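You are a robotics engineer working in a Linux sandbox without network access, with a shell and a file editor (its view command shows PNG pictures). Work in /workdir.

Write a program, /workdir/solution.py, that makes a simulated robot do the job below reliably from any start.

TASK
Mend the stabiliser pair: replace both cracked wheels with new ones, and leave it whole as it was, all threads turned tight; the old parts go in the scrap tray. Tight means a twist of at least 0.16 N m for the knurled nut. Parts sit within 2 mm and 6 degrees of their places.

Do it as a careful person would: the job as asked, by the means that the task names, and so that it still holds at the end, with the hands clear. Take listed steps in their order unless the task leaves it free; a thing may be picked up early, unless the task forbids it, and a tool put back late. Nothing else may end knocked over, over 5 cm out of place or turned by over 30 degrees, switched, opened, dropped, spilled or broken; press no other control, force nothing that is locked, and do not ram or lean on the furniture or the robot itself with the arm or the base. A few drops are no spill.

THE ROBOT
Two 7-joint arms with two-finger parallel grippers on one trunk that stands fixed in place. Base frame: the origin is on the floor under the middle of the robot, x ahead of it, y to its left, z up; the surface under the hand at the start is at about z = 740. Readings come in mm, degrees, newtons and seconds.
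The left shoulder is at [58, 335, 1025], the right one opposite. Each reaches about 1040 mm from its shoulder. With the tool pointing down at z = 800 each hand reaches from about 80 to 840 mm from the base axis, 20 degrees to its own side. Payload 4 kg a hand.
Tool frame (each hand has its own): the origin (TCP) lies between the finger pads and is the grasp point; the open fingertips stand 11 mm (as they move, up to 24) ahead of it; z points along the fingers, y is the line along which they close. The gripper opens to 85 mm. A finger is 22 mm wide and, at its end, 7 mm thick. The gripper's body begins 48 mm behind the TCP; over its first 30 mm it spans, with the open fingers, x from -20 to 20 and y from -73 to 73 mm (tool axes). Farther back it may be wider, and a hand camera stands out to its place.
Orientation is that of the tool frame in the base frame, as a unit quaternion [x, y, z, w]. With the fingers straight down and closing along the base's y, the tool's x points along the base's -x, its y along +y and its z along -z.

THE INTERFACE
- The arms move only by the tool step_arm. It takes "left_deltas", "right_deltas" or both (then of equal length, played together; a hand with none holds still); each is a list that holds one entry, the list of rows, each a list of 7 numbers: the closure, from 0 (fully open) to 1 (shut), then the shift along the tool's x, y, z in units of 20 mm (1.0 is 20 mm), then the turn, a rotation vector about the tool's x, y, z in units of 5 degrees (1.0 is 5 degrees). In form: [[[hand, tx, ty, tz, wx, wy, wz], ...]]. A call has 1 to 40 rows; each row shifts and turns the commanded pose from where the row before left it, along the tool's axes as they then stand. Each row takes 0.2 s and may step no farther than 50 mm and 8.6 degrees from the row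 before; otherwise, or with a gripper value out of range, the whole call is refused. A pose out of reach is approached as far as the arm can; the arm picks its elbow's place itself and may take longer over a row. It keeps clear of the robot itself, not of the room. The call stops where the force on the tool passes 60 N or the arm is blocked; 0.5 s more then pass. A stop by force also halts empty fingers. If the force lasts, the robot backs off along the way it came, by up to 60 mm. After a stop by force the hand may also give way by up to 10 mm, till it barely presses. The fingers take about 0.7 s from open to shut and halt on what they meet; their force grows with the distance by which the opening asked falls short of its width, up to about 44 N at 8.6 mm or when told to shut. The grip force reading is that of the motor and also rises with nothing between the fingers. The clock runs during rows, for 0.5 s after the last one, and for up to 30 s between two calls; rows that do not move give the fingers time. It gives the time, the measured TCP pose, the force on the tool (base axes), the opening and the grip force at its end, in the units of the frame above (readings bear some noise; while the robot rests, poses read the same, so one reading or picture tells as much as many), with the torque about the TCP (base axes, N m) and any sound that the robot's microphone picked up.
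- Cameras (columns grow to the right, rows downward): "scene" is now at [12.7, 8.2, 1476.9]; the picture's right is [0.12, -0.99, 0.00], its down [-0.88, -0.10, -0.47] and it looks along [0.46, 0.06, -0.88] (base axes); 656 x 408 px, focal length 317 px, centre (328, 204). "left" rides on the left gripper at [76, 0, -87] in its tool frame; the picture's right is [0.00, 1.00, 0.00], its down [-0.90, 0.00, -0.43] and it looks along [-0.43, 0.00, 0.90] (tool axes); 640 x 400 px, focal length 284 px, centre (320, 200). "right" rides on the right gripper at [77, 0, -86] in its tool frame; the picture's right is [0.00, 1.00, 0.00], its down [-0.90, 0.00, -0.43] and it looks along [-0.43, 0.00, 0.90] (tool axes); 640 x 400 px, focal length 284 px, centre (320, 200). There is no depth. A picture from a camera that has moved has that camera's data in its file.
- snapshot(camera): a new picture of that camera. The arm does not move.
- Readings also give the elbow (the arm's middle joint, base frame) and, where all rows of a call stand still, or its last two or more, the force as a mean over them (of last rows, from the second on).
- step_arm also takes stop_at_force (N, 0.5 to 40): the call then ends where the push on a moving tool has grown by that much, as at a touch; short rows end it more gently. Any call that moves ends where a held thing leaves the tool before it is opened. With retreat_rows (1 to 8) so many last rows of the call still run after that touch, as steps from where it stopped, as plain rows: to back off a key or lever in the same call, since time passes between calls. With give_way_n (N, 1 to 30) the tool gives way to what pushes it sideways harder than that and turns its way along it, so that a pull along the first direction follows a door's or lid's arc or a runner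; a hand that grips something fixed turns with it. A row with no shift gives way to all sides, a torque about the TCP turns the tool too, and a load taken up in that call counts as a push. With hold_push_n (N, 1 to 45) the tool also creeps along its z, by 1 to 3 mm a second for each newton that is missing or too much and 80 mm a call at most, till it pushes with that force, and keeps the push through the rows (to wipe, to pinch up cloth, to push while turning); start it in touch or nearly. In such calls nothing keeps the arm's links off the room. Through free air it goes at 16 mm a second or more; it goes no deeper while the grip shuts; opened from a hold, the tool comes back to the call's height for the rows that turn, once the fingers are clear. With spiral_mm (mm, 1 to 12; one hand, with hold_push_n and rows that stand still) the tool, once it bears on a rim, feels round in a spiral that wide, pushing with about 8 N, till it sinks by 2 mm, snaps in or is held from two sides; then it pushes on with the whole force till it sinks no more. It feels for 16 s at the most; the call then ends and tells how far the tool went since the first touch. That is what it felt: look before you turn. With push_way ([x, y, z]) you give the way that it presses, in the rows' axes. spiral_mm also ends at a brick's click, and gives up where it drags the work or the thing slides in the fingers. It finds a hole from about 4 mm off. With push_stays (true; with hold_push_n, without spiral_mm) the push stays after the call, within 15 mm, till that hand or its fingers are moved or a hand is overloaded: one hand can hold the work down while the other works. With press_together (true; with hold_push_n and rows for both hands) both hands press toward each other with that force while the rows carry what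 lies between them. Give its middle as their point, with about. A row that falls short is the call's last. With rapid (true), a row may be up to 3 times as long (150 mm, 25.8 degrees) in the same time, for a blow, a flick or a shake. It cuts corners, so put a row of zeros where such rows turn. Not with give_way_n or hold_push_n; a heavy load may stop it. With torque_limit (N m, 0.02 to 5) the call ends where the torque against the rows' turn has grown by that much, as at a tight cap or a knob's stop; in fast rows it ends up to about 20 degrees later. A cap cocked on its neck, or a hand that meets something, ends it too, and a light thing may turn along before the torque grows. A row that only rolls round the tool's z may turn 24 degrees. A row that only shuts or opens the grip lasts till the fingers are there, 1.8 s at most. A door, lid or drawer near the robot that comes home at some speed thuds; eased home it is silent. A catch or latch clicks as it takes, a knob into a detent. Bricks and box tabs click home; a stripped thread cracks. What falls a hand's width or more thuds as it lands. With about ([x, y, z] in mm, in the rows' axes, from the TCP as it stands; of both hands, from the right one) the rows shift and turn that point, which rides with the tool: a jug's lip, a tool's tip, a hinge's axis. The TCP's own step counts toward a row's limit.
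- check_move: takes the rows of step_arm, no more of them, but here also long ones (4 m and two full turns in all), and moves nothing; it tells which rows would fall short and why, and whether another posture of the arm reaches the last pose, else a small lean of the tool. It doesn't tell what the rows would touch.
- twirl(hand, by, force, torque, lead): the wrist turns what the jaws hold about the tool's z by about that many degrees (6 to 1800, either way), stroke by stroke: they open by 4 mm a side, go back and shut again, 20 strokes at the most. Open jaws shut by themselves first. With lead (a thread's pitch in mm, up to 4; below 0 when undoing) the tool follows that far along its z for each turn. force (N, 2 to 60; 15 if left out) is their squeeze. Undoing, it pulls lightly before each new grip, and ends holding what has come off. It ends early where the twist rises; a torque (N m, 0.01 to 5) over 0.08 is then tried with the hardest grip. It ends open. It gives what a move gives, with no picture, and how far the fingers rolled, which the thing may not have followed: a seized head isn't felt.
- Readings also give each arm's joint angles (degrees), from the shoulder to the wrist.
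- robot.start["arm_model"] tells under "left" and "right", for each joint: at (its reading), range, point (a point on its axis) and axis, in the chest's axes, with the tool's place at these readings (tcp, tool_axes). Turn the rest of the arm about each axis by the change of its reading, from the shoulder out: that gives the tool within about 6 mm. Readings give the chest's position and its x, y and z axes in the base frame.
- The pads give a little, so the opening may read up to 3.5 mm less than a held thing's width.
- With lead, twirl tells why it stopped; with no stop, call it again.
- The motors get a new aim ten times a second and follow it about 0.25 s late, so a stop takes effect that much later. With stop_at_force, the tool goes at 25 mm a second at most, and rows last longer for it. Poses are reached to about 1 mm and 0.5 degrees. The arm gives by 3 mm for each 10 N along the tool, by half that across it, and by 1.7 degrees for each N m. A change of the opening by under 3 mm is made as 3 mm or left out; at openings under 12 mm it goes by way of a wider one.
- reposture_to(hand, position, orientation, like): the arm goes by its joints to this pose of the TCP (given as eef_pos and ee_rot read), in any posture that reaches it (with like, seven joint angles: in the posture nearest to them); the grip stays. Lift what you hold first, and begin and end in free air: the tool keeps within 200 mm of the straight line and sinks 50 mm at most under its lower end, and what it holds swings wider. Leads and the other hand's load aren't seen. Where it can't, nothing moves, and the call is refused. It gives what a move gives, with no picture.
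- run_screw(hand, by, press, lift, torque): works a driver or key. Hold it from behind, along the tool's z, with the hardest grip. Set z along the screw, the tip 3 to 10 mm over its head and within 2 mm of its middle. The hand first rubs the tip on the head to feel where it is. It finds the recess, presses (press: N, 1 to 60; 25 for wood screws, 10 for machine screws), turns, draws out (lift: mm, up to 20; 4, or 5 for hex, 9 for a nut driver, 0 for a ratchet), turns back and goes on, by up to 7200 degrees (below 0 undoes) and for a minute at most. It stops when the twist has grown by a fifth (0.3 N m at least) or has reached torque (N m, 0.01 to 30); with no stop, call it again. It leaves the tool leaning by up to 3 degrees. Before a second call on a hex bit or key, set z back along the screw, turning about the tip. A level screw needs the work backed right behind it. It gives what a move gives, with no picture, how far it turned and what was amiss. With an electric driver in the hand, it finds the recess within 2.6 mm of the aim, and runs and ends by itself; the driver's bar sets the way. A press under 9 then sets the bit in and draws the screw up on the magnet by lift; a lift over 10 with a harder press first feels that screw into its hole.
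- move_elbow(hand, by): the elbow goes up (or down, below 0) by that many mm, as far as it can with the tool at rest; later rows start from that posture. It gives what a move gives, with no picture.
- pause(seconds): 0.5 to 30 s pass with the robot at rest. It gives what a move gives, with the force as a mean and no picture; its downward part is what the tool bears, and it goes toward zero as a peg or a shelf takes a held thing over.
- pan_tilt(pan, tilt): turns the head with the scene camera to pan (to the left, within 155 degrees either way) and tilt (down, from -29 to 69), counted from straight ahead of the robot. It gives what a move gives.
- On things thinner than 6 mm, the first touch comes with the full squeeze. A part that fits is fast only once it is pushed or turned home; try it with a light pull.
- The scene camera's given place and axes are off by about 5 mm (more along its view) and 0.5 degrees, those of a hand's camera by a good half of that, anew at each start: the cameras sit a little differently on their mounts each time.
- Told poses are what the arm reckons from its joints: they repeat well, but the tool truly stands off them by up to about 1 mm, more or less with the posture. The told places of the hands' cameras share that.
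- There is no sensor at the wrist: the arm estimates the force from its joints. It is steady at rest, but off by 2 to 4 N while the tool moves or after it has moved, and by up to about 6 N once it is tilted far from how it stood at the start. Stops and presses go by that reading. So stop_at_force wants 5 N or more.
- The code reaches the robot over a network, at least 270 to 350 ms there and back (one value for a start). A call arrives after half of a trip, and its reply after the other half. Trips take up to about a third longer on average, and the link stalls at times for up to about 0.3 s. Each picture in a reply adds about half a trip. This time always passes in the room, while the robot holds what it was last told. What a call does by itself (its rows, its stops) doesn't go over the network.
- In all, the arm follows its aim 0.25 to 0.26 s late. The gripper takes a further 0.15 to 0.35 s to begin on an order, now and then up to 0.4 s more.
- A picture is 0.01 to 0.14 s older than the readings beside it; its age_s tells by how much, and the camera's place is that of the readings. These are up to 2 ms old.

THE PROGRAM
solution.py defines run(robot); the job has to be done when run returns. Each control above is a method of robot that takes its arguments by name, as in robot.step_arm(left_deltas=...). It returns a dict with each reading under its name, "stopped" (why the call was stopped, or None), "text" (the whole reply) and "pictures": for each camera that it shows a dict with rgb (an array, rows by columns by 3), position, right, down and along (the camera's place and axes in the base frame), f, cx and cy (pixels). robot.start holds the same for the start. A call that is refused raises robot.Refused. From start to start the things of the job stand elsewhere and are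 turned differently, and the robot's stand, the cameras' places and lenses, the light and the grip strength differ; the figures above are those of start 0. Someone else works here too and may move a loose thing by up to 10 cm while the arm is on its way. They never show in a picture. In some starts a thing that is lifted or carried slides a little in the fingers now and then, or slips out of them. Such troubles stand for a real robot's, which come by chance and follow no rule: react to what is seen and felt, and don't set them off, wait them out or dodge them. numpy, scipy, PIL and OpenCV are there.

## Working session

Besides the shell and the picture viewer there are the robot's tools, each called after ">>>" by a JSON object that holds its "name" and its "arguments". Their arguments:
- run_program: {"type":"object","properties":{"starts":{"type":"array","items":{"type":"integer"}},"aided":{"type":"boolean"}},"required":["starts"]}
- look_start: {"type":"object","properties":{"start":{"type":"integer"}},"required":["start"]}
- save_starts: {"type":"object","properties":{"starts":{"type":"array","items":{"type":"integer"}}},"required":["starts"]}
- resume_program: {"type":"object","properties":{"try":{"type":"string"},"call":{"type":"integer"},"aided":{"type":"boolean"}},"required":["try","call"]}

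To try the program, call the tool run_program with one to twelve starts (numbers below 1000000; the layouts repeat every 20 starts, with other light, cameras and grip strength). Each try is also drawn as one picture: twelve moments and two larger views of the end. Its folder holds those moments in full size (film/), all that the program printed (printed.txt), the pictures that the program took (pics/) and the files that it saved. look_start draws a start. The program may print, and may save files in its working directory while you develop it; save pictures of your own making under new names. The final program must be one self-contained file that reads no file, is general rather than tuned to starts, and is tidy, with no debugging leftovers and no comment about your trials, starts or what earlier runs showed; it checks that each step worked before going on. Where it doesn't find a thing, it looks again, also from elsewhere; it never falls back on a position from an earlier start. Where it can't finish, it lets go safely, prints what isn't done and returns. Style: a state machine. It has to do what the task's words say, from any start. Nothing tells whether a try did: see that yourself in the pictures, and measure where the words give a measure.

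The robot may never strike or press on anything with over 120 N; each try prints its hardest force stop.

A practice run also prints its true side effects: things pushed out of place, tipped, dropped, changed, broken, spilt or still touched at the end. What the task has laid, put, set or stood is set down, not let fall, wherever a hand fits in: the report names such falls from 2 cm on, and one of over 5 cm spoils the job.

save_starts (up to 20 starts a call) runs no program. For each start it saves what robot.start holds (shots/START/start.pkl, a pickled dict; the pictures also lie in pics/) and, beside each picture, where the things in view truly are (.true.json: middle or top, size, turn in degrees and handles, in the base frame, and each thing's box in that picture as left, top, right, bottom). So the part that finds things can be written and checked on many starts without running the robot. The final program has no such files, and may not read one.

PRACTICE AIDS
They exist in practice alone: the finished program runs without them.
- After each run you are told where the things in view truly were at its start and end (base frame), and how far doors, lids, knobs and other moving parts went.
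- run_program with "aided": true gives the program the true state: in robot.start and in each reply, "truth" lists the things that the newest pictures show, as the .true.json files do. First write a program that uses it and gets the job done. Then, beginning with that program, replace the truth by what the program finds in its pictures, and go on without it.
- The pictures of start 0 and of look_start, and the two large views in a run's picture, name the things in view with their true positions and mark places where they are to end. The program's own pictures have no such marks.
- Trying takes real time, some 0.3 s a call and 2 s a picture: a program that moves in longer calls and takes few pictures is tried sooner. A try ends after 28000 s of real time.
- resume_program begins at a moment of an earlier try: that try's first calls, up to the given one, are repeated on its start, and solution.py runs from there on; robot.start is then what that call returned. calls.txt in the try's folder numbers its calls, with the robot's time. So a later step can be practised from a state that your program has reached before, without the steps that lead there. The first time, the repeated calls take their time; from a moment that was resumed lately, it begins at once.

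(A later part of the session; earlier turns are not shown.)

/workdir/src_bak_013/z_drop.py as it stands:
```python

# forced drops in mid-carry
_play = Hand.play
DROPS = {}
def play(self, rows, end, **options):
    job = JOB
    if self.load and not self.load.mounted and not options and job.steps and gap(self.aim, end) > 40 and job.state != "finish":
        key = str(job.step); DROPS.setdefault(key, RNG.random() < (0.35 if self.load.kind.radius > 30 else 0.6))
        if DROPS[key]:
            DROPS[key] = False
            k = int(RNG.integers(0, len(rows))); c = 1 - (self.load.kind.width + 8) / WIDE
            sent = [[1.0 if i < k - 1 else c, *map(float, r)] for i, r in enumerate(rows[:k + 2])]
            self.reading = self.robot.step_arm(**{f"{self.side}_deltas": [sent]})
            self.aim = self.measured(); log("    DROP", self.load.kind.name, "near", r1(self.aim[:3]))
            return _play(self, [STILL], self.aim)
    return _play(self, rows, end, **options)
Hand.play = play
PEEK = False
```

```bash
cd /workdir && cat src/c_hands.py src/d_bench.py
```

```text
# ---------------------------------------------------------------- the hands

DOWN = np.diag([-1.0, 1.0, -1.0])
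WIDE = 85.0
PAD_END = 19.0             # ahead of the TCP, where the pads take a part
MOST_LEAN = 60.0           # with the camera up; half as much with the camera down
SLIGHT_LEAN = 13.0
EASY_POSTURE = [-20, 15, 0, 95, 0, 70, 50]
STILL = [0.0] * 6
# Ways to grip: the bend between the fingers and the part's axis, a shift along that axis, and a cost,
# which is high where a part that is held so cannot be put down any more upright than it lay.
GRIPS = ((0, 0, 0), (12, 2.5, 0), (-12, 2.5, 0), (24, 4.5, 40), (-24, 4.5, 40), (45, 0, 0), (70, 0, 0),
         (90, 0, 0), (135, 0, 0), (150, -5, 0), (180, -1, 400), (-90, 0, 400))


class Mishap(Exception):
    """A step went wrong, and another attempt may mend it."""


class Failure(Exception):
    """The job cannot be finished."""


def tool_pose(aim):
    """An aim is the TCP's x, y and z, a yaw, and a lean about the two yawed level axes."""
    return Pose(np.array(aim[:3], float), turn_about("z", aim[3]) @ from_rotvec([*aim[4:], 0]) @ DOWN)


def lean_for(direction):
    """The lean at which a direction that is given in the tool's axes points up."""
    direction = DOWN @ direction
    hinge = np.cross(direction, UP)
    size = max(np.linalg.norm(hinge), 1e-9)
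    return hinge[:2] / size * np.degrees(np.arctan2(size, direction[2]))


def raised(aim, by):
    return aim + [0, 0, by, 0, 0, 0]


def righted(aim):
    """An aim with no more lean than suits a long move."""
    return aim * [1, 1, 1, 1, 0, 0] if np.linalg.norm(aim[4:]) > SLIGHT_LEAN else aim


def hand_hull(opening):
    """Points on the fingers, the gripper's body, its camera and the wrist, in the tool frame."""
    tip, inner = finger_tips(opening), opening / 2
    half = np.vstack([lattice((-11, 0, 11), (inner, inner + 7), (tip,)),
                      lattice((-13, 0, 13), (inner + 17,), (tip - 20,)),
                      lattice((-20, 0, 20), (inner + 20, inner + 34), (-30,)),
                      lattice((-20, 0, 20), (0, 25, 50, 73), (-48,)),
                      lattice((75, 100), (0, 15, 30), (-70,))])
    wrist = rings(*[(45, z) for z in range(-310, -60, 40)])[::5]
    return np.vstack([half, half * [1, -1, 1], wrist])


class Hand:
    """One arm: what it was last told, what it last read, and what it holds."""

    def __init__(self, robot, side):
        self.robot, self.side = robot, side
        self.sign = 1 if side == "left" else -1
        self.shoulder = np.array([60.0, 330.0 * self.sign, 1025.0])
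        self.reading = robot.start
        self.fix = np.zeros(6)
        self.asked = WIDE
        self.load = self.grasp = None
        self.aim = self.measured()
        self.home = self.aim_at(np.array([440.0, 470.0 * self.sign, 1010.0]), 130)

    def read(self, name):
        return np.array(self.reading[f"{self.side}_{name}"], float)

    @property
    def tool(self):
        return Pose(self.read("eef_pos"), Rotation.from_quat(self.read("ee_rot")).as_matrix())

    @property
    def opening(self):
        return float(self.read("grip_width"))

    @property
    def carried(self):
        """The pose of the load."""
        return self.tool.times(self.grasp)

    @property
    def bend(self):
        """The angle between the fingers and the load's axis, counted toward the camera."""
        return float(np.degrees(np.arctan2(self.grasp.axis[0], -self.grasp.axis[2])))

    def yaw_at(self, place, twist=110):
        """The yaw at a place for a twist of the wrist, which may go from 20 to 340."""
        return heading(place[:2] - self.shoulder[:2]) + self.sign * twist

    def aim_at(self, place, twist=110):
        return np.array([*place, self.yaw_at(place, twist), 0, 0], float)

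    def aim_of(self, tool, twist=180):
        """The aim for a pose of the tool, with the wrist within half a turn of a twist."""
        lean = lean_for(tool.axes[2])
        yaw = heading((tool.axes @ DOWN @ from_rotvec([*lean, 0]).T)[:, 0])
        yaw += 360 * round((self.yaw_at(tool.origin, twist) - yaw) / 360)
        return np.array([*tool.origin, yaw, *lean])

    def measured(self):
        return self.aim_of(self.tool, 177 - self.read("joint angles")[6])

    def aims_to_grip(self, part):
        """Aims from above at which the pads close across a part, each with a cost."""
        for (bend, rise, cost), offset in product(GRIPS, (0,) if part.mounted else (0, 6, -6)):
            contact = part.pose.place(UP * (part.kind.grip - PAD_END + rise))
            for spin in range(0, 360, 10):
                axes = part.pose.axes @ turn_about("z", spin) @ turn_about("y", bend) @ DOWN
                if axes[2, 2] < -0.84:
                    aim = self.aim_of(Pose(contact - axes @ [offset, 0, PAD_END], axes))
                    if abs(aim[3] - self.yaw_at(aim, 180)) < 150:
                        yield aim, cost + 8 * abs(offset)

    def aim_for_load(self, place, twist=110):
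        """The aim that rests the load on a place: so that it ends upright, or else on a side or face."""
        bend = self.bend
        tilt = 0 if -28 < bend < 95 else 90 * np.ceil((bend - MOST_LEAN - 5) / 90)
        aim = np.array([0, 0, 0, self.yaw_at(place, twist), 0, min(bend - tilt, MOST_LEAN)])
        load, kind = tool_pose(aim).times(self.grasp), self.load.kind
        aim[:3] = place - at_height(load.place(kind.middle), load.place(kind.hull)[:, 2].min())
        return aim

    def overreach(self, aim):
        """By how much an aim asks too much of the elbow or the wrist, or brings them too near the trunk."""
        tool = tool_pose(aim)
        wrist = tool.place([0, 0, -310])
        way = wrist - self.shoulder
        span = np.linalg.norm(way)
        droop = np.degrees(np.arccos(np.clip((span ** 2 + 314 ** 2 - 420 ** 2) / (2 * span * 314), -1, 1)))
        forearm = from_rotvec(turn_about("z", heading(way))[:, 1] * droop) @ way / span
        kink = np.degrees(np.arccos(np.clip(forearm @ tool.axis, -1, 1)))
        return max(256 - span, span - 718, kink - 108, 15 - kink, 200 - wrist[0], 0)

    def within_reach(self, place):
        """The place nearest to a given one from which the hand can look down with ease."""
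        away = at_height(place - self.shoulder, 0)
        span = np.linalg.norm(away)
        return place + away * (np.clip(span, 230, 660) / span - 1)

    @property
    def contorted(self):
        return abs(self.read("joint angles")[2]) > 70

    def go_home(self):
        """From high up, go home by the joints, so that the elbow ends in its best place."""
        home = tool_pose(self.home)
        with suppress(self.robot.Refused):
            self.reading = self.robot.reposture_to(
                hand=self.side, position=home.origin.tolist(),
                orientation=Rotation.from_matrix(home.axes).as_quat().tolist(), like=EASY_POSTURE)
            self.aim = self.measured()

    def look(self):
        blockers = [self.tool.place(piece) for piece in hand_blockers(self.opening)]
        if self.load:
            blockers.append(self.carried.place(self.load.kind.hull))
        return View(self.robot.snapshot(camera=self.side)["pictures"][self.side], self.fix, blockers)

    def play(self, rows, end, **options):
        """Run rows that lead to the aim `end`. True if a stop that was asked for cut them short."""
        start, closure = self.aim, 1 - self.asked / WIDE
        rows = [[float(value) for value in (closure, *row)] for row in rows]
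        self.reading = self.robot.step_arm(**{f"{self.side}_deltas": [rows]}, **options)
        stop = self.reading["stopped"] or ""
        self.aim = end
        if "row's line" in stop:
            way = end[:3] - start[:3]
            self.aim = start + (end - start) * ((self.tool.origin - start[:3]) @ way) / (way @ way + 1e-9)
        elif stop or "hold_push_n" in options or "out of reach" in self.reading["text"]:
            self.aim = self.measured()
        if self.load and ("left the tool" in stop or self.opening < self.load.kind.width - 6):
            self.load.pose, self.load.sure = self.carried, False
            name, self.load = self.load.kind.name, None
            raise Mishap(f"the {name} slipped out of the fingers")
        if not options and (np.abs(self.aim - end).max() > 8 or stop and "left the tool" not in stop):
            raise Mishap(f"the {self.side} arm did not get where it was sent")
        return bool(stop)

    def move(self, aim, step=40.0, **options):
        """Go straight to an aim, at most `step` mm a row."""
        change = aim - self.aim
        turn = abs(change[3]) + np.linalg.norm(change[4:])
        count = int(np.ceil(max(np.linalg.norm(change[:3]) / step, turn / 8.2) - 1e-3))
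        aims = np.linspace(self.aim, aim, count + 1)
        for first in range(0, count, 40):
            leg = aims[first:first + 41]
            poses = [tool_pose(each) for each in leg]
            rows = [[*a.local(b.origin) / 20, *to_rotvec(a.axes.T @ b.axes) / 5]
                    for a, b in zip(poses, poses[1:])]
            if self.play(rows, leg[-1], **options):
                return True
        return False

    def rise(self, by, step=40.0, **options):
        return self.move(raised(self.aim, by), step, **options)

    def feel_down(self, depth, force=7.0):
        """Sink gently. True if something was met on the way."""
        return self.rise(-depth, 3.0, stop_at_force=force)

    def roll(self, degrees, rise=0.0, **options):
        return self.move(self.aim + [0, 0, rise, degrees, 0, 0], **options)

    def settle(self):
        """Take out what the tool truly stands off its aim, but never push it down."""
        goal = self.aim
        for _ in range(3):
            miss = self.measured() - goal
            miss[2] = min(miss[2], 0)
            if np.linalg.norm(miss[:3]) < 0.8 and np.abs(miss[3:]).max() < 0.4:
                return
            self.aim = goal + miss * (0.6 if np.linalg.norm(miss[:3]) < 2 else 1)
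            self.move(goal)

    def travel(self, aim, height):
        """Go to an aim by way of a height at which nothing is in the way."""
        if gap(self.aim, aim) > 4 or np.abs(self.aim - aim)[3:].max() > 4:
            if self.aim[2] < height - 1:
                self.rise(height - self.aim[2])
            above = raised(aim, max(height - aim[2], 0))
            for each in (righted(self.aim), righted(above), above):
                self.move(each)
        self.move(aim)

    def open(self, opening):
        self.load = None
        if opening != self.asked:
            self.asked = opening
            self.play([STILL], self.aim)

    def shut(self):
        self.open(0.0)

    def take(self, part):
        """Shut the fingers on a part, which they centre between them."""
        self.shut()
        if abs(self.opening - part.kind.width) > 3:
            part.sure = False
            raise Mishap(f"the fingers missed the {part.kind.name}")
        tool = self.tool
        middle = tool.local(part.pose.place(UP * part.kind.height / 2)) * [1, 0, 1]
        axis = tool.axes.T @ part.pose.axis * [1, 0, 1]
        axis /= np.linalg.norm(axis)
        across = np.array([0.0, 1.0, 0.0])
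        self.load = part
        self.grasp = Pose(middle - axis * part.kind.height / 2,
                          np.column_stack([np.cross(across, axis), across, axis]))


# ---------------------------------------------------------------- what is where

@dataclass(eq=False)
class Axle:
    name: str
    place: np.ndarray
    reckoned: dict            # its place as each arm reckons it
    cap_touch: dict           # the height of each TCP when shut fingers touch its fitted cap


@dataclass(eq=False)
class Part:
    kind: Kind
    axle: Axle
    pose: Pose
    mounted: bool             # on its axle, fast or not
    sure: bool                # False while it may be elsewhere than at its pose

    def __str__(self):
        return f"{self.kind.name} of the {self.axle.name} axle"


def outside_box(points, middle, half):
    return (np.abs(points[..., :2] - middle) - half).max(-1)


class Bench:
    """The table and the things on it, as they were last seen."""

    def __init__(self, right, left):
        self.table = TABLE_GUESS
        self.axles = [Axle(name, place, {}, {}) for name, place in (("right", right), ("left", left))]
        self.parts = [Part(kind, axle, self.seat(axle, kind), True, True)
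                      for axle in self.axles for kind in (CAP, NUT, COLLAR, OLD_WHEEL)]
        self.parts += [Part(NEW_WHEEL, axle, None, False, False) for axle in self.axles]
        self.tray = None
        self.unfit = []       # places that turned out not to be bare table

    @property
    def frame(self):
        right, left = (axle.place for axle in self.axles)
        return Pose.upright(at_height((right + left) / 2, self.table), heading(left - right) - 90)

    @property
    def bare_points(self):
        """Points of which most lie on the bare table."""
        return self.frame.place(lattice(range(-170, -70, 10), range(-450, 451, 10), (0,)))[None]

    def part(self, kind, axle):
        return next(part for part in self.parts if part.kind is kind and part.axle is axle)

    def others(self, part):
        return [other for other in self.parts if other is not part and other.pose]

    def seat(self, axle, kind, side=None):
        return Pose.upright(at_height(axle.reckoned.get(side, axle.place), self.table + kind.seat))

    def perch(self, part, side):
        """Where a part rests on its axle before it is screwed down or pushed home."""
        pose = self.seat(part.axle, part.kind, side)
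        height = self.table + {NUT: THREAD_START, CAP: CAP.seat + 1}.get(part.kind, part.kind.seat)
        pose.origin[2] = min(height, part.pose.origin[2]) if part.mounted else height
        return pose

    def slot(self, wheel):
        """The place in the tray for an old wheel."""
        return self.tray.place([67 if wheel.axle is self.axles[0] else -67, 0, TRAY_FLOOR])

    def solids(self, points, without):
        """For each thing: how far the points lie beside it, and the height of its top."""
        for part in self.others(without):
            away = np.linalg.norm(points[:, :2] - part.pose.origin[:2], axis=1)
            for radius, top in part.kind.bulk:
                yield away - radius, part.pose.origin[2] + top
        for axle in self.axles:
            yield np.linalg.norm(points[:, :2] - axle.place[:2], axis=1) - 5, self.table + AXLE_TOP
        for place in self.unfit:
            yield np.linalg.norm(points[:, :2] - place[:2], axis=1) - 10, self.table
        local = self.frame.local(points)
        for middle, half, top in FRAME_BOXES:
            yield outside_box(local, middle, half), self.table + top
        beside = outside_box(self.tray.local(points), 0, TRAY_HALF - 2)
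        yield beside, self.table + TRAY_FLOOR
        yield np.abs(beside) - 2, self.table + TRAY_RIM

    def crowding(self, points, without):
        """A measure of how near some points come to the things."""
        gaps = [np.maximum(beside, points[:, 2] - top).min() for beside, top in self.solids(points, without)]
        gaps = np.append(gaps, points[:, 2].min() - self.table)
        return np.sum(np.maximum(10 - gaps, 0) ** 2 + 80 * np.maximum(-gaps, 0))

    def explains(self, middle, sought):
        """Whether what is seen at a place is another part of about that size."""
        return any(abs(part.kind.radius - sought.kind.radius) < 10
                   and np.linalg.norm(part.pose.place(part.kind.middle) - middle) < 0.9 * part.kind.radius + 4
                   for part in self.others(sought))

    def in_tray(self, part):
        room = TRAY_HALF - part.kind.radius + 8
        return outside_box(self.tray.local(part.pose.origin), 0, room) < 0 and part.pose.tilt < 6

    def free_spots(self, part):
        """Places on the table that are clear of the known things, the nearest to the part's axle first."""
        places = self.frame.place(lattice((-135, -122, -60, 0, 60), range(-480, 481, 10), (0,)))
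        clear = np.min([beside for beside, _ in self.solids(places, part)], 0) > room_for(part.kind) + 10
        return sorted(places[clear], key=lambda place: gap(place, part.axle.place))

    def is_bare(self, view, place, radius):
        """Whether a view shows nothing but table round a place."""
        offsets = level_grid(np.zeros(3), radius, 3.0)
        seen = view.plan("any", offsets + place)[1] & (np.linalg.norm(offsets, axis=-1) < radius)
        return wood_map(view, offsets + place, self.bare_points)[seen].sum() >= 0.85 * seen.sum()

    def ground(self, part, place, radius):
        """The height of the highest other thing within a radius of a place."""
        return max([self.table] + [top for beside, top in self.solids(place[None], part) if beside < radius])

    def could_be(self, part, middle):
        """Whether a part's middle may be at a place: not up in the air, in a wheel or in another part."""
        ceiling = self.ground(part, middle, part.kind.radius) + part.kind.radius + 5
        buried = any(other.kind.bulk is WHEEL_BULK and middle[2] < other.pose.origin[2] + 19
                     and gap(middle, other.pose.origin) < other.kind.radius + 4 for other in self.others(part))
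        return middle[2] < ceiling and not buried and not self.explains(middle, part)

    def sightings(self, part, views, around):
        """The poses in which some views may show a part near a place, the likeliest first."""
        kind, found = part.kind, []
        centre, possible = at_height(around, self.table) + kind.middle, partial(self.could_be, part)
        for place in islice(spots(views, kind, centre, 150, range(0, 104, 8), possible), 8):
            pose, quality = resting_pose(views, kind, place)
            if 0.5 < quality < 0.85:
                again = resting_pose(views, kind, pose.place(kind.middle))
                pose, quality = max((pose, quality), again, key=lambda each: each[1])
            sunk = pose.place(kind.hull)[:, 2].min() < self.table - 6
            if quality > least_quality(kind) and not sunk and possible(pose.place(kind.middle)):
                found.append((quality, pose))
                if quality > 0.85:
                    break
        for _, pose in sorted(found, key=lambda each: -each[0]):
            yield self.levelled(part, pose, views)

    def levelled(self, part, pose, views):
        """A pose made exact where the part rests squarely on a face or on its side."""
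        kind, tilt = part.kind, 90 * round(pose.tilt / 90)
        most_tilt, most_drop = (4, 6) if kind.bulk is WHEEL_BULK else (12, 2.5)
        if abs(pose.tilt - tilt) > most_tilt:
            return pose
        middle = pose.place(kind.middle)
        axes = turn_about("z", heading(pose.axis)) @ turn_about("y", tilt)
        pose = Pose(middle - axes @ kind.middle, axes)
        drop = pose.place(kind.hull)[:, 2].min() - self.ground(part, middle, 0)
        if abs(drop) < most_drop:
            pose.origin[2] -= drop
        return fit(views, kind.contours, pose, (3, 0, 0, 10), (3, 2))[0]


def room_for(kind):
    """The radius that a part and the fingers round it take up."""
    return max(kind.radius + 4, kind.width / 2 + 18)


def least_quality(kind):
    return {OLD_WHEEL: 0.45, NEW_WHEEL: 0.5, CAP: 0.76}.get(kind, 0.62)


def seen_at(views, kind, pose, slack=1.0):
    """A part's pose if some views show it about where it should be, else None."""
    contours, least = kind.contours[:2 if kind is OLD_WHEEL else 1], 0.55 if kind is CAP else 0.35
    seen, quality = fit(views, contours, pose, (slack, 0, 0, 0), (2 + slack, 2, 2))
    return seen if quality > least and gap(seen.origin, pose.origin) < 2.5 + 1.5 * slack else None


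def find_axles(view):
    """The places of the two axles, right one first, from their blue caps. None if not in view."""
    caps = list(islice(spots([view], CAP, np.array([480, 0, TABLE_GUESS + CAP.seat]) + CAP.middle, 330), 30))
    pairs = [(a, b) for a in caps for b in caps
             if b[1] - a[1] > 0.8 * AXLE_SPACING and abs(gap(a, b) - AXLE_SPACING) < 12]
    for pair in pairs:
        wheels = [Pose.upright(at_height(cap, TABLE_GUESS + OLD_WHEEL.seat)) for cap in pair]
        if all(fit([view], OLD_WHEEL.contours[:2], wheel, (2, 0, 0, 0), (2, 2))[1] > 0.3 for wheel in wheels):
            return pair
    return None


def fit_mount(sightings, caps, slack, mount_slack):
    """Fit a camera's mount, and the places of the caps, to the pixels at which they were seen.

    A sighting is a view, the number of a cap and a pixel. `slack` is how far a cap may be off, level
    and in height. Returns the mount's correction, the places, and the worst miss in pixels.
    """
    scale = np.concatenate([np.repeat(mount_slack, 3), np.tile(np.array(slack)[[0, 0, 1]], len(caps))])

    def unpack(x):
        return (x * scale)[:6], caps + (x * scale)[6:].reshape(-1, 3)

    def misses(x):
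        fix, places = unpack(x)
        for view, _, _ in sightings:
            view.correct(fix)
        return np.concatenate([view.project(places[k]) - pixel for view, k, pixel in sightings])

    x = least_squares(lambda x: np.append(misses(x) / 0.3, x), np.zeros(scale.size), loss="soft_l1").x
    return (*unpack(x), np.abs(misses(x)).max())
```

```bash
cd /workdir && sed -n 1,290p src/e_job.py
```

```text
# ---------------------------------------------------------------- the job

class State(Enum):
    SURVEY = auto()
    CALIBRATE = auto()
    LOCATE = auto()
    CHOOSE = auto()
    SEARCH = auto()
    GRIP = auto()
    UNSCREW = auto()
    LIFT = auto()
    PARK = auto()
    SCRAP = auto()
    SLIDE_ON = auto()
    TIGHTEN = auto()
    PRESS = auto()
    RECOVER = auto()
    INSPECT = auto()
    FINISH = auto()
    DONE = auto()


@dataclass
class Step:
    part: Part
    goal: State
    false_leads: list = field(default_factory=list)     # places where a closer look did not show the part
    failed_aims: list = field(default_factory=list)     # at which the hand did not get hold of it

    def __str__(self):
        verb = {State.PARK: "take off", State.SCRAP: "scrap", State.SLIDE_ON: "fit"}[self.goal]
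        return f"{verb} the {self.part}"

    def doubts(self, pose):
        return (sum(gap(pose.origin, place) < 12 for place in self.false_leads) > 1
                or sum(gap(pose.origin, aim) < 25 for aim in self.failed_aims) > 4)

    def dislike(self, aim):
        """A cost for aims like those that have failed."""
        misses = [(aim - failed + 90) % 180 - 90 for failed in self.failed_aims if gap(aim, failed) < 30]
        return sum(400 * np.exp(-np.sum((miss / [6, 6, 20, 25, 12, 12]) ** 2)) for miss in misses)


class Job:
    """The state machine: each state is a method that returns the next state."""

    ATTEMPTS = 10
    CARRY = 128.0             # above the table, for the underside of a load or for the fingertips
    STROKE = 300.0
    RUN_DOWN_TWIST = 0.25
    TIGHT_TWIST = 0.18

    def __init__(self, robot):
        self.robot = robot
        self.left, self.right = Hand(robot, "left"), Hand(robot, "right")
        self.hand = self.right
        self.head = robot.start["head pan, tilt"]
        self.scene_fix = np.zeros(6)
        self.bench = self.first_view = None
        self.steps = []
        self.mishaps = self.inspections = 0
        self.resume = State.SURVEY

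    def run(self):
        state = State.SURVEY
        while state is not State.DONE:
            if state in (State.SURVEY, State.CALIBRATE, State.LOCATE, State.CHOOSE):
                self.resume = state
            try:
                state = getattr(self, state.name.lower())()
            except (Mishap, Failure, self.robot.Refused) as trouble:
                print(f"{state.name.capitalize()}: {trouble}.")
                self.mishaps += 1
                if state is State.FINISH:
                    state = State.DONE
                elif isinstance(trouble, Failure) or self.mishaps >= self.ATTEMPTS:
                    state = State.FINISH
                else:
                    state = State.RECOVER
        if not self.bench:
            print("Not done: the whole job, as the stabiliser pair was not found.")
        for step in self.steps:
            print(f"Not done: {step}.")

    @property
    def step(self):
        return self.steps[0]

    @property
    def part(self):
        return self.step.part

    def step_done(self):
        self.steps.pop(0)
        self.mishaps = 0
        return State.CHOOSE

    # -- getting about

    def go(self, aim):
        """Take the working hand to an aim, over the parts and in front of the leaflet."""
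        hand, frame = self.hand, self.bench.frame
        height = self.bench.table + self.CARRY + (hand.load.kind.grip if hand.load else 24)
        if gap(hand.aim, aim) > 120:
            for end in (hand.aim, aim):
                depth = frame.local(end[:3])[0]
                if depth > 130:
                    corner = at_height(end[:3] - frame.axes[:, 0] * (depth - 90), height)
                    hand.travel(np.append(corner, end[3:]), height)
        hand.travel(aim, height)

    def rest(self):
        """Take the working hand to its side, high above the table."""
        if self.bench:
            self.go(self.hand.home)
            if self.hand.contorted:
                self.hand.go_home()

    def use(self, hand):
        """Make a hand the working one, with the other one out of its way."""
        if hand is not self.hand:
            self.rest()
            self.hand = hand

    def use_hand_for(self, place):
        """Use the hand on the side where the part comes from or goes to, as far as it reaches."""
        part = self.part
        left_first = part.kind is NEW_WHEEL or part.kind is not OLD_WHEEL and part.axle.name == "left"
        hands = (self.left, self.right) if left_first else (self.right, self.left)
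        self.use(min(hands, key=lambda hand: hand.overreach(hand.aim_at(place))))

    def unease(self, aim, opening):
        """A measure of how little room an aim leaves the hand, and how much it asks of the arm."""
        hand = self.hand
        return (self.bench.crowding(tool_pose(aim).place(hand_hull(opening)), self.part)
                + 100 * hand.overreach(aim) + abs(aim[3] - hand.yaw_at(aim)) / 20 + 3 * np.abs(aim[4:]).sum())

    # -- looking

    def scene_views(self):
        """Views of the scene camera with the hands out of the way, straight on first."""
        self.rest()
        pan, tilt = self.head
        for turn, nod in ((0, 0), (25, -6), (-25, -6), (0, -15)):
            self.robot.pan_tilt(pan=pan + turn, tilt=tilt + nod)
            yield View(self.robot.snapshot(camera="scene")["pictures"]["scene"], self.scene_fix)

    def locate_tray(self):
        for view in self.scene_views():
            tray = find_tray(view, self.bench.frame.origin, self.bench.bare_points)
            if tray:
                self.bench.tray = tray
                return
        raise Mishap("the scrap tray is not in view")

    def confirm(self, part, slack, complaint):
        """Look whether a part is where it should be, and take its place from the picture."""
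        seen = seen_at([self.hand.look()], part.kind, part.pose, slack)
        if not seen:
            part.sure = False
            raise Mishap(f"the {part} {complaint}")
        if not part.mounted:
            part.pose = seen

    def touch_cap(self, axle, force=6.0):
        """Push on a fitted cap with shut fingers. Gives the TCP's height at the end."""
        hand = self.hand
        hand.shut()
        self.go(hand.aim_at(at_height(axle.reckoned[hand.side], self.bench.table + STACK_TOP + 40)))
        hand.feel_down(28 + 0.6 * force, force)
        return hand.tool.origin[2]

    # -- states: getting to know the bench

    def survey(self):
        """Find the axles and list the steps."""
        for hand in (self.left, self.right):
            with suppress(Mishap):
                hand.travel(hand.home, hand.home[2])
            hand.go_home()
        for view in self.scene_views():
            caps = find_axles(view)
            if caps:
                break
        else:
            raise Mishap("the axles are not in view")
        self.first_view = view
        bench = self.bench = Bench(*caps)
        self.steps = [Step(bench.part(kind, axle), State.SCRAP if kind is OLD_WHEEL else State.PARK)
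                      for axle in bench.axles for kind in (CAP, NUT, COLLAR, OLD_WHEEL)]
        self.steps += [Step(bench.part(kind, axle), State.SLIDE_ON)
                       for kind in (NEW_WHEEL, COLLAR, NUT, CAP) for axle in bench.axles]
        return State.CALIBRATE

    def calibrate(self):
        """Tie all three cameras to the caps, whose height is felt."""
        bench = self.bench
        caps = np.array([bench.seat(axle, CAP).place(CAP.middle) for axle in bench.axles])
        sightings = [(self.first_view, k, pixel) for k, pixel in enumerate(self.first_view.project(caps))]
        for hand in (self.left, self.right):
            self.use(hand)
            caps = self.calibrate_hand(caps)
        self.scene_fix = fit_mount(sightings, caps, (0.1, 0.1), (5, 0.5))[0]
        for axle, cap in zip(bench.axles, caps):
            axle.place = cap
        for part in bench.parts:
            if part.mounted:
                part.pose, part.sure = bench.seat(part.axle, part.kind), True
        return State.LOCATE

    def calibrate_hand(self, caps):
        hand, bench = self.hand, self.bench
        hand.open(WIDE)
        middle, sightings = caps.mean(0), []
        for place, rise, twist in ((middle, 120, 290), (middle, 60, 215), (middle, 120, 140),
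                                   (middle, 60, 65), (caps[1], 50, 110), (caps[0], 50, 110)):
            self.go(hand.aim_at(place + UP * rise, twist + 7 * self.mishaps))
            view = hand.look()
            for k, cap in enumerate(caps):
                for spot in islice(spots([view], CAP, cap, 40), 1):
                    pose, quality = fit([view], CAP.contours, Pose.upright(spot - CAP.middle), (5, 4, 0, 0))
                    if quality > 0.6 and view.sees(pose.place(CAP_SHAPE)).all():
                        sightings.append((view, k, view.project(pose.place(CAP.middle))))
        if len(sightings) < 7:
            raise Mishap(f"the {hand.side} camera does not see the caps well")
        _, caps, _ = fit_mount(sightings, caps, (30, 10), (4, 0.4))
        for axle, cap in zip(bench.axles, caps):
            axle.reckoned[hand.side] = cap
            axle.cap_touch[hand.side] = self.touch_cap(axle)
        touches = [axle.cap_touch[hand.side] for axle in bench.axles]
        if np.ptp(touches) > 2 or abs(touches[0] - finger_tips(0) - STACK_TOP - bench.table) > 12:
            raise Mishap(f"the {hand.side} hand does not feel the caps where they show")
        bench.table = np.mean(touches) - finger_tips(0) - STACK_TOP
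        caps[:, 2] = bench.table + CAP.seat + CAP.middle[2]
        hand.fix, caps, miss = fit_mount(sightings, caps, (30, 0.2), (4, 0.4))
        if miss > 2.5:
            raise Mishap(f"the views of the {hand.side} camera disagree")
        for axle, cap in zip(bench.axles, caps):
            axle.reckoned[hand.side] = cap
        return caps

    def locate(self):
        """Find the tray and, roughly, the new wheels."""
        bench = self.bench
        self.locate_tray()
        missing = [part for part in bench.parts if not part.pose]
        for view in self.scene_views():
            for place in spots([view], NEW_WHEEL, bench.frame.origin + NEW_WHEEL.middle, 700):
                start = Pose.upright(place - NEW_WHEEL.middle)
                pose, quality = fit([view], NEW_WHEEL.contours[:1], start, (5, 0, 0, 0), (3, 2))
                if quality > 0.65 and not bench.explains(place, missing[0]):
                    missing.pop(0).pose = pose
                    if not missing:
                        return State.CHOOSE
        raise Mishap("the new wheels are not in view")

    # -- states: taking a part

    def choose(self):
        """Set about the next step."""
        if not self.steps:
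            return State.INSPECT
        part = self.part
        if not part.sure:
            return State.SEARCH
        if self.step.goal is State.SCRAP:
            self.locate_tray()
        self.use_hand_for(part.pose.place(UP * part.kind.grip))
        if part.mounted:
            part.pose.origin[:2] = part.axle.reckoned[self.hand.side][:2]
        return State.GRIP

    def search(self):
        """Look for the part where it was last, then ever farther from there."""
        part, bench, last = self.part, self.bench, self.part.pose
        raster = bench.frame.place(lattice((-130, 0, 130), range(-450, 451, 150), (0,)))
        for around in [last.origin, *sorted(raster, key=lambda place: gap(place, last.origin))]:
            views = self.look_over(around)
            perch = bench.perch(part, self.hand.side)
            perched = gap(last.origin, perch.origin) < 40 and seen_at(views, part.kind, perch)
            for pose in chain([perch] if perched else [], bench.sightings(part, views, around)):
                if not self.step.doubts(pose):
                    if part.kind is NUT and last.tilt > 80 and pose.axis @ last.axis < -0.5:
                        pose = pose.inverted(NUT.height)      # both its faces look alike
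                    part.mounted = gap(pose.origin, perch.origin) < 5 and pose.tilt < 15
                    part.pose, part.sure = perch if part.mounted else pose, True
                    return State.CHOOSE
        raise Failure(f"the {part} is nowhere in view")
```

```bash
cd /workdir && sed -n 290,570p src/e_job.py; cat src/z_dev.py src/z_drop.py
```

```text
        raise Failure(f"the {part} is nowhere in view")

    def look_over(self, place):
        """Views of the table round a place from three sides, taken from in front of the leaflet."""
        frame = self.bench.frame
        depth, across, _ = frame.local(place)
        lookout = frame.place([min(depth, 130), across, 130 + 1.75 * self.part.kind.radius])
        self.use_hand_for(lookout)
        views = []
        for twist in (60, 180, 300):
            self.go(self.hand.aim_at(self.hand.within_reach(lookout), twist))
            self.hand.open(WIDE)
            views.append(self.hand.look())
        return views

    def grip(self):
        """Bring the open fingers round the part and shut them."""
        hand, part, step = self.hand, self.part, self.step
        opening = part.kind.width + 16
        aim, _ = min(hand.aims_to_grip(part), default=(None, 0),
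                     key=lambda way: way[1] + self.unease(way[0], opening) + step.dislike(way[0]))
        if aim is None:
            raise Failure(f"the {part} lies so that it cannot be gripped")
        step.failed_aims.append(aim)
        self.go(raised(aim, 60))
        hand.open(opening)
        if not part.mounted:
            before = part.pose.origin
            step.false_leads.append(before)
            self.confirm(part, 3, "is no longer there")
            step.false_leads.pop()
            aim[:3] += part.pose.origin - before
        hand.move(raised(aim, 45))
        if hand.feel_down(45):
            if hand.aim[2] > aim[2] + 3:
                part.sure = False
                raise Mishap(f"the fingers met something by the {part}")
            hand.rise(3)
        hand.settle()
        if part.kind is NUT and part.mounted:
            return State.UNSCREW
        hand.take(part)
        return State.LIFT

    def regrip_nut(self, yaw):
        """Open, roll the wrist to a yaw and take the nut again."""
        hand, nut = self.hand, self.part
        hand.open(NUT.width + 13)
        hand.roll(yaw - hand.aim[3])
        hand.move(np.array([*nut.pose.place(UP * NUT.grip), yaw, 0, 0]))
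        hand.settle()
        hand.take(nut)

    def unscrew(self):
        """Undo the nut stroke by stroke, until it follows a light pull."""
        hand, nut = self.hand, self.part
        lead, free = PITCH * self.STROKE / 360, self.bench.table + THREAD_START
        for _ in range(14):
            self.regrip_nut(hand.yaw_at(nut.pose.origin, 175) - self.STROKE / 2)
            if nut.pose.origin[2] >= free:
                before = hand.tool.origin[2]
                hand.rise(4.0)
                if hand.tool.origin[2] > before + 2.5:
                    return State.LIFT
                hand.rise(-4.0)
            hand.roll(self.STROKE, lead)
            nut.pose.origin[2] = min(nut.pose.origin[2] + lead, free)
        raise Mishap(f"the {nut} does not come off")

    def lift(self):
        """Draw the part off its axle, or off whatever it lies on."""
        hand, part = self.hand, self.part
        self.step.failed_aims.clear()
        self.step.false_leads.clear()
        if part.mounted:
            clear = self.bench.table + AXLE_TOP + 8
            if part.kind is CAP:
                hand.rise(clear + 6 - hand.carried.origin[2], 3.0)
                if hand.carried.origin[2] < clear:
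                    hand.rise(9, 3.0)
            else:
                hand.rise(clear - hand.carried.origin[2], 5.0, stop_at_force=25)
            if hand.carried.origin[2] < clear - 5:
                raise Mishap(f"the {part} sticks on its axle")
        else:
            hand.rise(15, 8.0)
        part.mounted = False
        if self.step.goal is State.SLIDE_ON and (part.pose.tilt > 1 or abs(hand.bend) > SLIGHT_LEAN):
            raise Mishap(f"the {part} is held askew and is put down first")
        return self.step.goal

    # -- states: putting it down

    def way_down(self, place):
        """The best aim for putting the load on a place, and its unease."""
        aims = [self.hand.aim_for_load(place, twist) for twist in range(35, 326, 15)]
        return min(((aim, self.unease(aim, self.part.kind.width + 16)) for aim in aims),
                   key=lambda choice: choice[1])

    def set_down(self, place):
        """Put the load on a place and let go of it. False if it met no footing there."""
        hand, part = self.hand, self.part
        aim, _ = self.way_down(place)
        self.go(raised(aim, 42))
        if not hand.feel_down(50) or hand.aim[2] > aim[2] + 12:
            return False
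        part.pose = hand.carried
        part.sure = part.pose.tilt < 4
        hand.open(part.kind.width + 16)
        hand.rise(60, 15.0)
        if part.sure:
            part.pose = Pose.upright(at_height(part.pose.origin, place[2]))
            self.confirm(part, 5, "does not stand where it was put")
        return True

    def parking_places(self):
        """Free places on the table for the load, the handiest first."""
        hand = self.hand
        places = [place for place in self.bench.free_spots(self.part)
                  if not hand.overreach(hand.aim_at(place + UP * self.part.kind.grip))]
        if abs(hand.bend) > 3:
            return sorted(places[:120:4], key=lambda place: self.way_down(place)[1] + gap(place, places[0]) / 5)
        return places

    def park(self):
        """Put the load on a free piece of the table."""
        for looks_left in (2, 1, 0):
            places = self.parking_places()
            if not places:
                raise Failure("there is no room on the table")
            self.go(righted(raised(self.way_down(places[0])[0], self.CARRY)))
            if not looks_left or self.bench.is_bare(self.hand.look(), places[0], room_for(self.part.kind)):
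                if self.set_down(places[0]):
                    return self.step_done() if self.step.goal is State.PARK else State.CHOOSE
            self.bench.unfit.append(places[0])
        raise Mishap(f"the {self.part} finds no footing on the table")

    def scrap(self):
        """Lay the old wheel in the tray."""
        hand, bench, wheel = self.hand, self.bench, self.part
        if hand.overreach(hand.aim_for_load(bench.slot(wheel))):
            raise Mishap(f"the tray is out of the {hand.side} hand's reach")
        if not self.set_down(bench.slot(wheel)):
            raise Mishap(f"the {wheel} finds no footing in the tray")
        self.locate_tray()
        if not bench.in_tray(wheel):
            raise Mishap(f"the {wheel} does not lie in the tray")
        return self.step_done()

    def slide_on(self):
        """Put the load over its axle and let it down till it bears."""
        hand, part, top = self.hand, self.part, self.bench.table + AXLE_TOP
        perch = self.bench.perch(part, hand.side)
        self.go(hand.aim_for_load(at_height(perch.origin, top + 11)))
        hand.settle()
        for allowance in (4.5, 4.5, 12, 12):
            hand.feel_down(hand.carried.origin[2] - perch.origin[2] + 6)
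            if hand.carried.origin[2] < min(perch.origin[2] + allowance, top - 4):
                break
            hand.play([STILL] * 3, hand.aim, hold_push_n=8, spiral_mm=4)
        else:
            raise Mishap(f"the {part} does not go on")
        if part.kind is NUT and hand.carried.origin[2] < perch.origin[2] - 4.5:
            hand.grasp = hand.grasp.inverted(NUT.height)
            hand.rise(30, 5.0)
            raise Mishap(f"the {part} does not take the thread this way up")
        part.pose, part.mounted = perch, True
        if part.kind is NUT:
            return State.TIGHTEN
        hand.open(part.kind.width + 20)
        if part.kind is CAP:
            return State.PRESS
        hand.rise(60, 15.0)
        self.confirm(part, 1, "is not on its seat")
        return self.step_done()

    def tighten(self):
        """Run the nut down stroke by stroke, until it sits on the collar and takes a firm twist."""
        hand, nut = self.hand, self.part
        seat = self.bench.table + NUT.seat
        start = hand.yaw_at(nut.pose.origin, 175) + self.STROKE / 2
        for _ in range(14):
            self.regrip_nut(start)
            hand.rise(-1.2)
            stopped = hand.roll(-self.STROKE, -PITCH * self.STROKE / 360, torque_limit=self.RUN_DOWN_TWIST)
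            nut.pose.origin[2] = max(nut.pose.origin[2] - PITCH * (start - hand.aim[3]) / 360, seat)
            if (stopped or nut.pose.origin[2] == seat) and all(
                    self.twist_taken() > self.TIGHT_TWIST for _ in range(2)):
                if nut.pose.origin[2] > seat + 2.5:
                    raise Mishap(f"the {nut} jams above its seat")
                nut.pose.origin[2] = seat
                return self.step_done()
        raise Mishap(f"the {nut} does not get tight")

    def twist_taken(self):
        """Turn the nut on with the full grip, and give the twist over that of the empty hand."""
        hand = self.hand

        def twist():
            readings = []
            for _ in range(6):
                hand.roll(-8)
                readings.append(hand.read("torque")[2])
            return np.mean(readings)

        self.regrip_nut(hand.yaw_at(hand.aim, 175) + 60)
        hand.roll(-30)
        loaded = twist()
        hand.open(NUT.width + 13)
        hand.roll(60)
        hand.roll(-12)
        return loaded - twist()

    def press(self):
        """Push the cap home, and feel that it stands as high as it stood before."""
        hand, cap = self.hand, self.part
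        hand.rise(32, 15.0)
        for force in (32, 40, 40):
            self.touch_cap(cap.axle, force)
            proud = self.touch_cap(cap.axle) - cap.axle.cap_touch[hand.side]
            if proud < -3:
                cap.sure = False
                raise Mishap(f"the {cap} is not on it")
            if proud < 0.6:
                cap.pose = self.bench.seat(cap.axle, CAP, hand.side)
                return self.step_done()
        raise Mishap(f"the {cap} does not go home")

    # -- states: mending and ending

    def let_go(self):
        """Part the fingers a little more than the present part is wide."""
        if self.steps:
            self.hand.open(max(self.hand.asked, self.part.kind.width + 16))

    def recover(self):
        """Free the hand, so that the step can begin anew."""
        holding = self.hand.load and not self.hand.load.mounted
        if not holding:
            self.let_go()
        if self.hand.contorted:
            self.rest()
        return State.PARK if holding else self.resume

    def inspect(self):
        """Look the work over, and list again what has not held."""
        bench = self.bench
        self.use(self.right)
        self.locate_tray()
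        for kind, goal in ((OLD_WHEEL, State.SCRAP), (CAP, State.SLIDE_ON)):
            for axle in bench.axles:
                part = bench.part(kind, axle)
                self.go(self.hand.aim_at(part.pose.origin + UP * (kind.grip + 90)))
                self.hand.open(WIDE)
                part.sure = bool(seen_at([self.hand.look()], kind, part.pose, 5))
                if not part.sure or (kind is OLD_WHEEL and not bench.in_tray(part)):
                    self.steps.append(Step(part, goal))
        self.inspections += 1
        return State.CHOOSE if self.steps and self.inspections < 3 else State.FINISH

    def finish(self):
        """Put down whatever is still held, and take the hands clear."""
        if self.hand.load and not self.hand.load.mounted:
            with suppress(Mishap, self.robot.Refused):
                for place in self.parking_places()[:30:10]:
                    if self.set_down(place):
                        break
        self.let_go()
        self.rest()
        return State.DONE


def run(robot):
    Job(robot).run()


# ================================================================ practice only
import builtins, pickle, time, traceback, zlib
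_log = open("log.txt", "w")
def log(*a): builtins.print(*a, file=_log, flush=True)
def print(*a): log("PRINT", *a)
def r1(v): return [round(float(x), 1) for x in v]
class Spy:
    def __init__(s, robot): s.r = robot; s.start = robot.start; s.Refused = robot.Refused; s.n = 0; s.t = 0; s.truth = []
    def __getattr__(s, name):
        def call(**k):
            rep = getattr(s.r, name)(**k); s.n += 1; s.t = rep.get("time_s", s.t); s.rep = rep
            extra = [x[:200] for x in rep["text"].split("\n") if not x.startswith(("left_", "right_", "chest", "head", "time_s", "truth", "stopped in", "stops so", "picture", "left joints", "right joints"))]
            if name == "step_arm":
                d = "left" if "left_deltas" in k else "right"; rows = np.array(k[d + "_deltas"][0])
                opts = {a: b for a, b in k.items() if not a.endswith("deltas")}
                log(f" {s.n} t{s.t:.0f} {d[0]} n{len(rows)} c{rows[0,0]:.2f} d{r1(rows[:,1:4].sum(0)*20)} w{rows[:,6].sum()*5:.0f}", opts or "", "p", rep[d + "_eef_pos"], "F", rep[d + "_wrist_force"], "T", rep[d + "_torque"][2], "o", rep[d + "_grip_width"], "q", [round(x) for x in rep[d + "_joint angles"]], (rep["stopped"] or "").split("): ")[-1][:32], extra or "")
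            else:
                log(f" {s.n} t{s.t:.0f} {name}", k if name != "check_move" else rep["text"][:200])
            if "truth" in rep and name == "snapshot":
                t = rep["truth"]; s.truth = t["things"] if isinstance(t, dict) else t
            return rep
        return call
_look = Hand.look
def look(self):
    v = _look(self); spy = self.robot
    with open("views.pkl", "ab") as f: pickle.dump((spy.n, self.side, self.fix, self.tool.origin, self.tool.axes, self.opening, spy.truth), f)
    return v
Hand.look = look
NAMES = {"new wheel": "new red wheel"}
def truth_of(kind, mid):
    t = [t for t in JOB.robot.truth if t["name"] == NAMES.get(kind.name, kind.name) and "centre" in t]
    return min(t, key=lambda t: np.linalg.norm(t["centre"] - mid)) if t else None
def versus(kind, pose):
    mid = pose.place(UP * kind.height / 2); t = truth_of(kind, mid)
    return f"at {r1(mid)} tilt {pose.tilt:.0f}" + (f" TRUE off {r1(t['centre'] - mid)} tilt {t['tilt']}" if t else "")
_fit, _last = fit, [0]
def fit(*a):
    r = _fit(*a); _last[0] = r; return r
_seen_at = seen_at
def seen_at(views, kind, pose, slack=1.0):
    r = _seen_at(views, kind, pose, slack); p, q = _last[0]
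    log("    SEEN", JOB.state, kind.name, bool(r), "q", round(q, 2), "shift", r1((p.origin - pose.origin)[:2]), versus(kind, p)); return r
_resting = resting_pose
def resting_pose(views, kind, middle):
    p, q = _resting(views, kind, middle)
    log("    rest", kind.name, "spot", r1(middle), "q", round(q, 2), versus(kind, p)); return p, q
_is_bare = Bench.is_bare
def is_bare(self, view, place, radius):
    r = _is_bare(self, view, place, radius)
    if not r: log("    NOTBARE", r1(place))
    return r
Bench.is_bare = is_bare
_fit_mount = fit_mount
def fit_mount(*a):
    r = _fit_mount(*a); log("    mount", len(a[0]), np.round(r[0], 2), np.round(r[1], 2).tolist(), round(r[2], 2)); return r
def _wrap(name):
    f = getattr(Job, name)
    def g(self):
        self.state = name
        log("==", name.upper(), self.steps[0] if self.steps else "", "t", self.robot.t)
        r = f(self)
        if name == "search": log("    FOUND", self.part.kind.name, "mounted" if self.part.mounted else "", versus(self.part.kind, self.part.pose))
        return r
    setattr(Job, name, g)
for _s in State:
    if _s is not State.DONE: _wrap(_s.name.lower())
def peek(hand, tag):
    hand.look(); c = hand.carried; mid = c.place(UP * hand.load.kind.height / 2); t = truth_of(hand.load.kind, mid)
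    if t: log("    HELD", tag, hand.load.kind.name, "off(tool)", r1((t["centre"] - mid) @ hand.tool.axes), "tilt", t["tilt"], "believed", round(c.tilt), "z", t["centre"][2])
PEEK = True
_feel = Hand.feel_down
def feel_down(self, *a):
    if self.load and PEEK: peek(self, "pre")
    r = _feel(self, *a)
    if self.load and JOB.state == "slide_on": log("    SLID", self.load.kind.name, r, round(self.carried.origin[2] - JOB.bench.perch(self.load, self.side).origin[2], 1))
    return r
Hand.feel_down = feel_down
_tt = Job.twist_taken
def twist_taken(self):
    r = _tt(self); log("    TWIST", round(r, 2), "nut z", round(self.part.pose.origin[2] - self.bench.table, 1)); return r
Job.twist_taken = twist_taken
def run(robot):
    global JOB, RNG
    RNG = np.random.default_rng(zlib.crc32(robot.start["pictures"]["scene"]["rgb"].tobytes()))
    JOB = job = Job(Spy(robot))
    try:
        job.run()
    except Exception:
        log(traceback.format_exc()); builtins.print(traceback.format_exc()[-300:])
    builtins.print("end t", job.robot.t, "calls", job.robot.n, "left", len(job.steps))

# forced drops in mid-carry, one axle only
_play = Hand.play
DROPS = {}
def play(self, rows, end, **options):
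    job = JOB
    if self.load and not self.load.mounted and not options and job.steps and gap(self.aim, end) > 30 and job.state != "finish" and job.state != "park" or (
            self.load and job.state == "park" and job.step.goal is State.PARK and not options and gap(self.aim, end) > 30):
        key = str(job.step)
        DROPS.setdefault(key, int(RNG.random() < 0.5) if self.load.kind.radius > 30 or job.step.goal is State.PARK else 2)
        if DROPS[key]:
            DROPS[key] -= 1; job.mishaps = 0
            k = int(RNG.integers(0, len(rows))); c = 1 - (self.load.kind.width + 8) / WIDE
            sent = [[1.0 if i < k - 1 else c, *map(float, r)] for i, r in enumerate(rows[:k + 2])]
            self.reading = self.robot.step_arm(**{f"{self.side}_deltas": [sent]})
            self.aim = self.measured(); log("    DROP", self.load.kind.name, "near", r1(self.aim[:3]))
            return _play(self, [STILL], self.aim)
    return _play(self, rows, end, **options)
Hand.play = play
PEEK = False
_survey = Job.survey
def survey(self):
    r = _survey(self); axle = self.bench.axles[int(RNG.integers(2))]
    self.steps = [s for s in self.steps if s.part.axle is axle]; self.inspections = 9
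    return r
Job.survey = survey
Job.inspect = lambda self: State.FINISH
```

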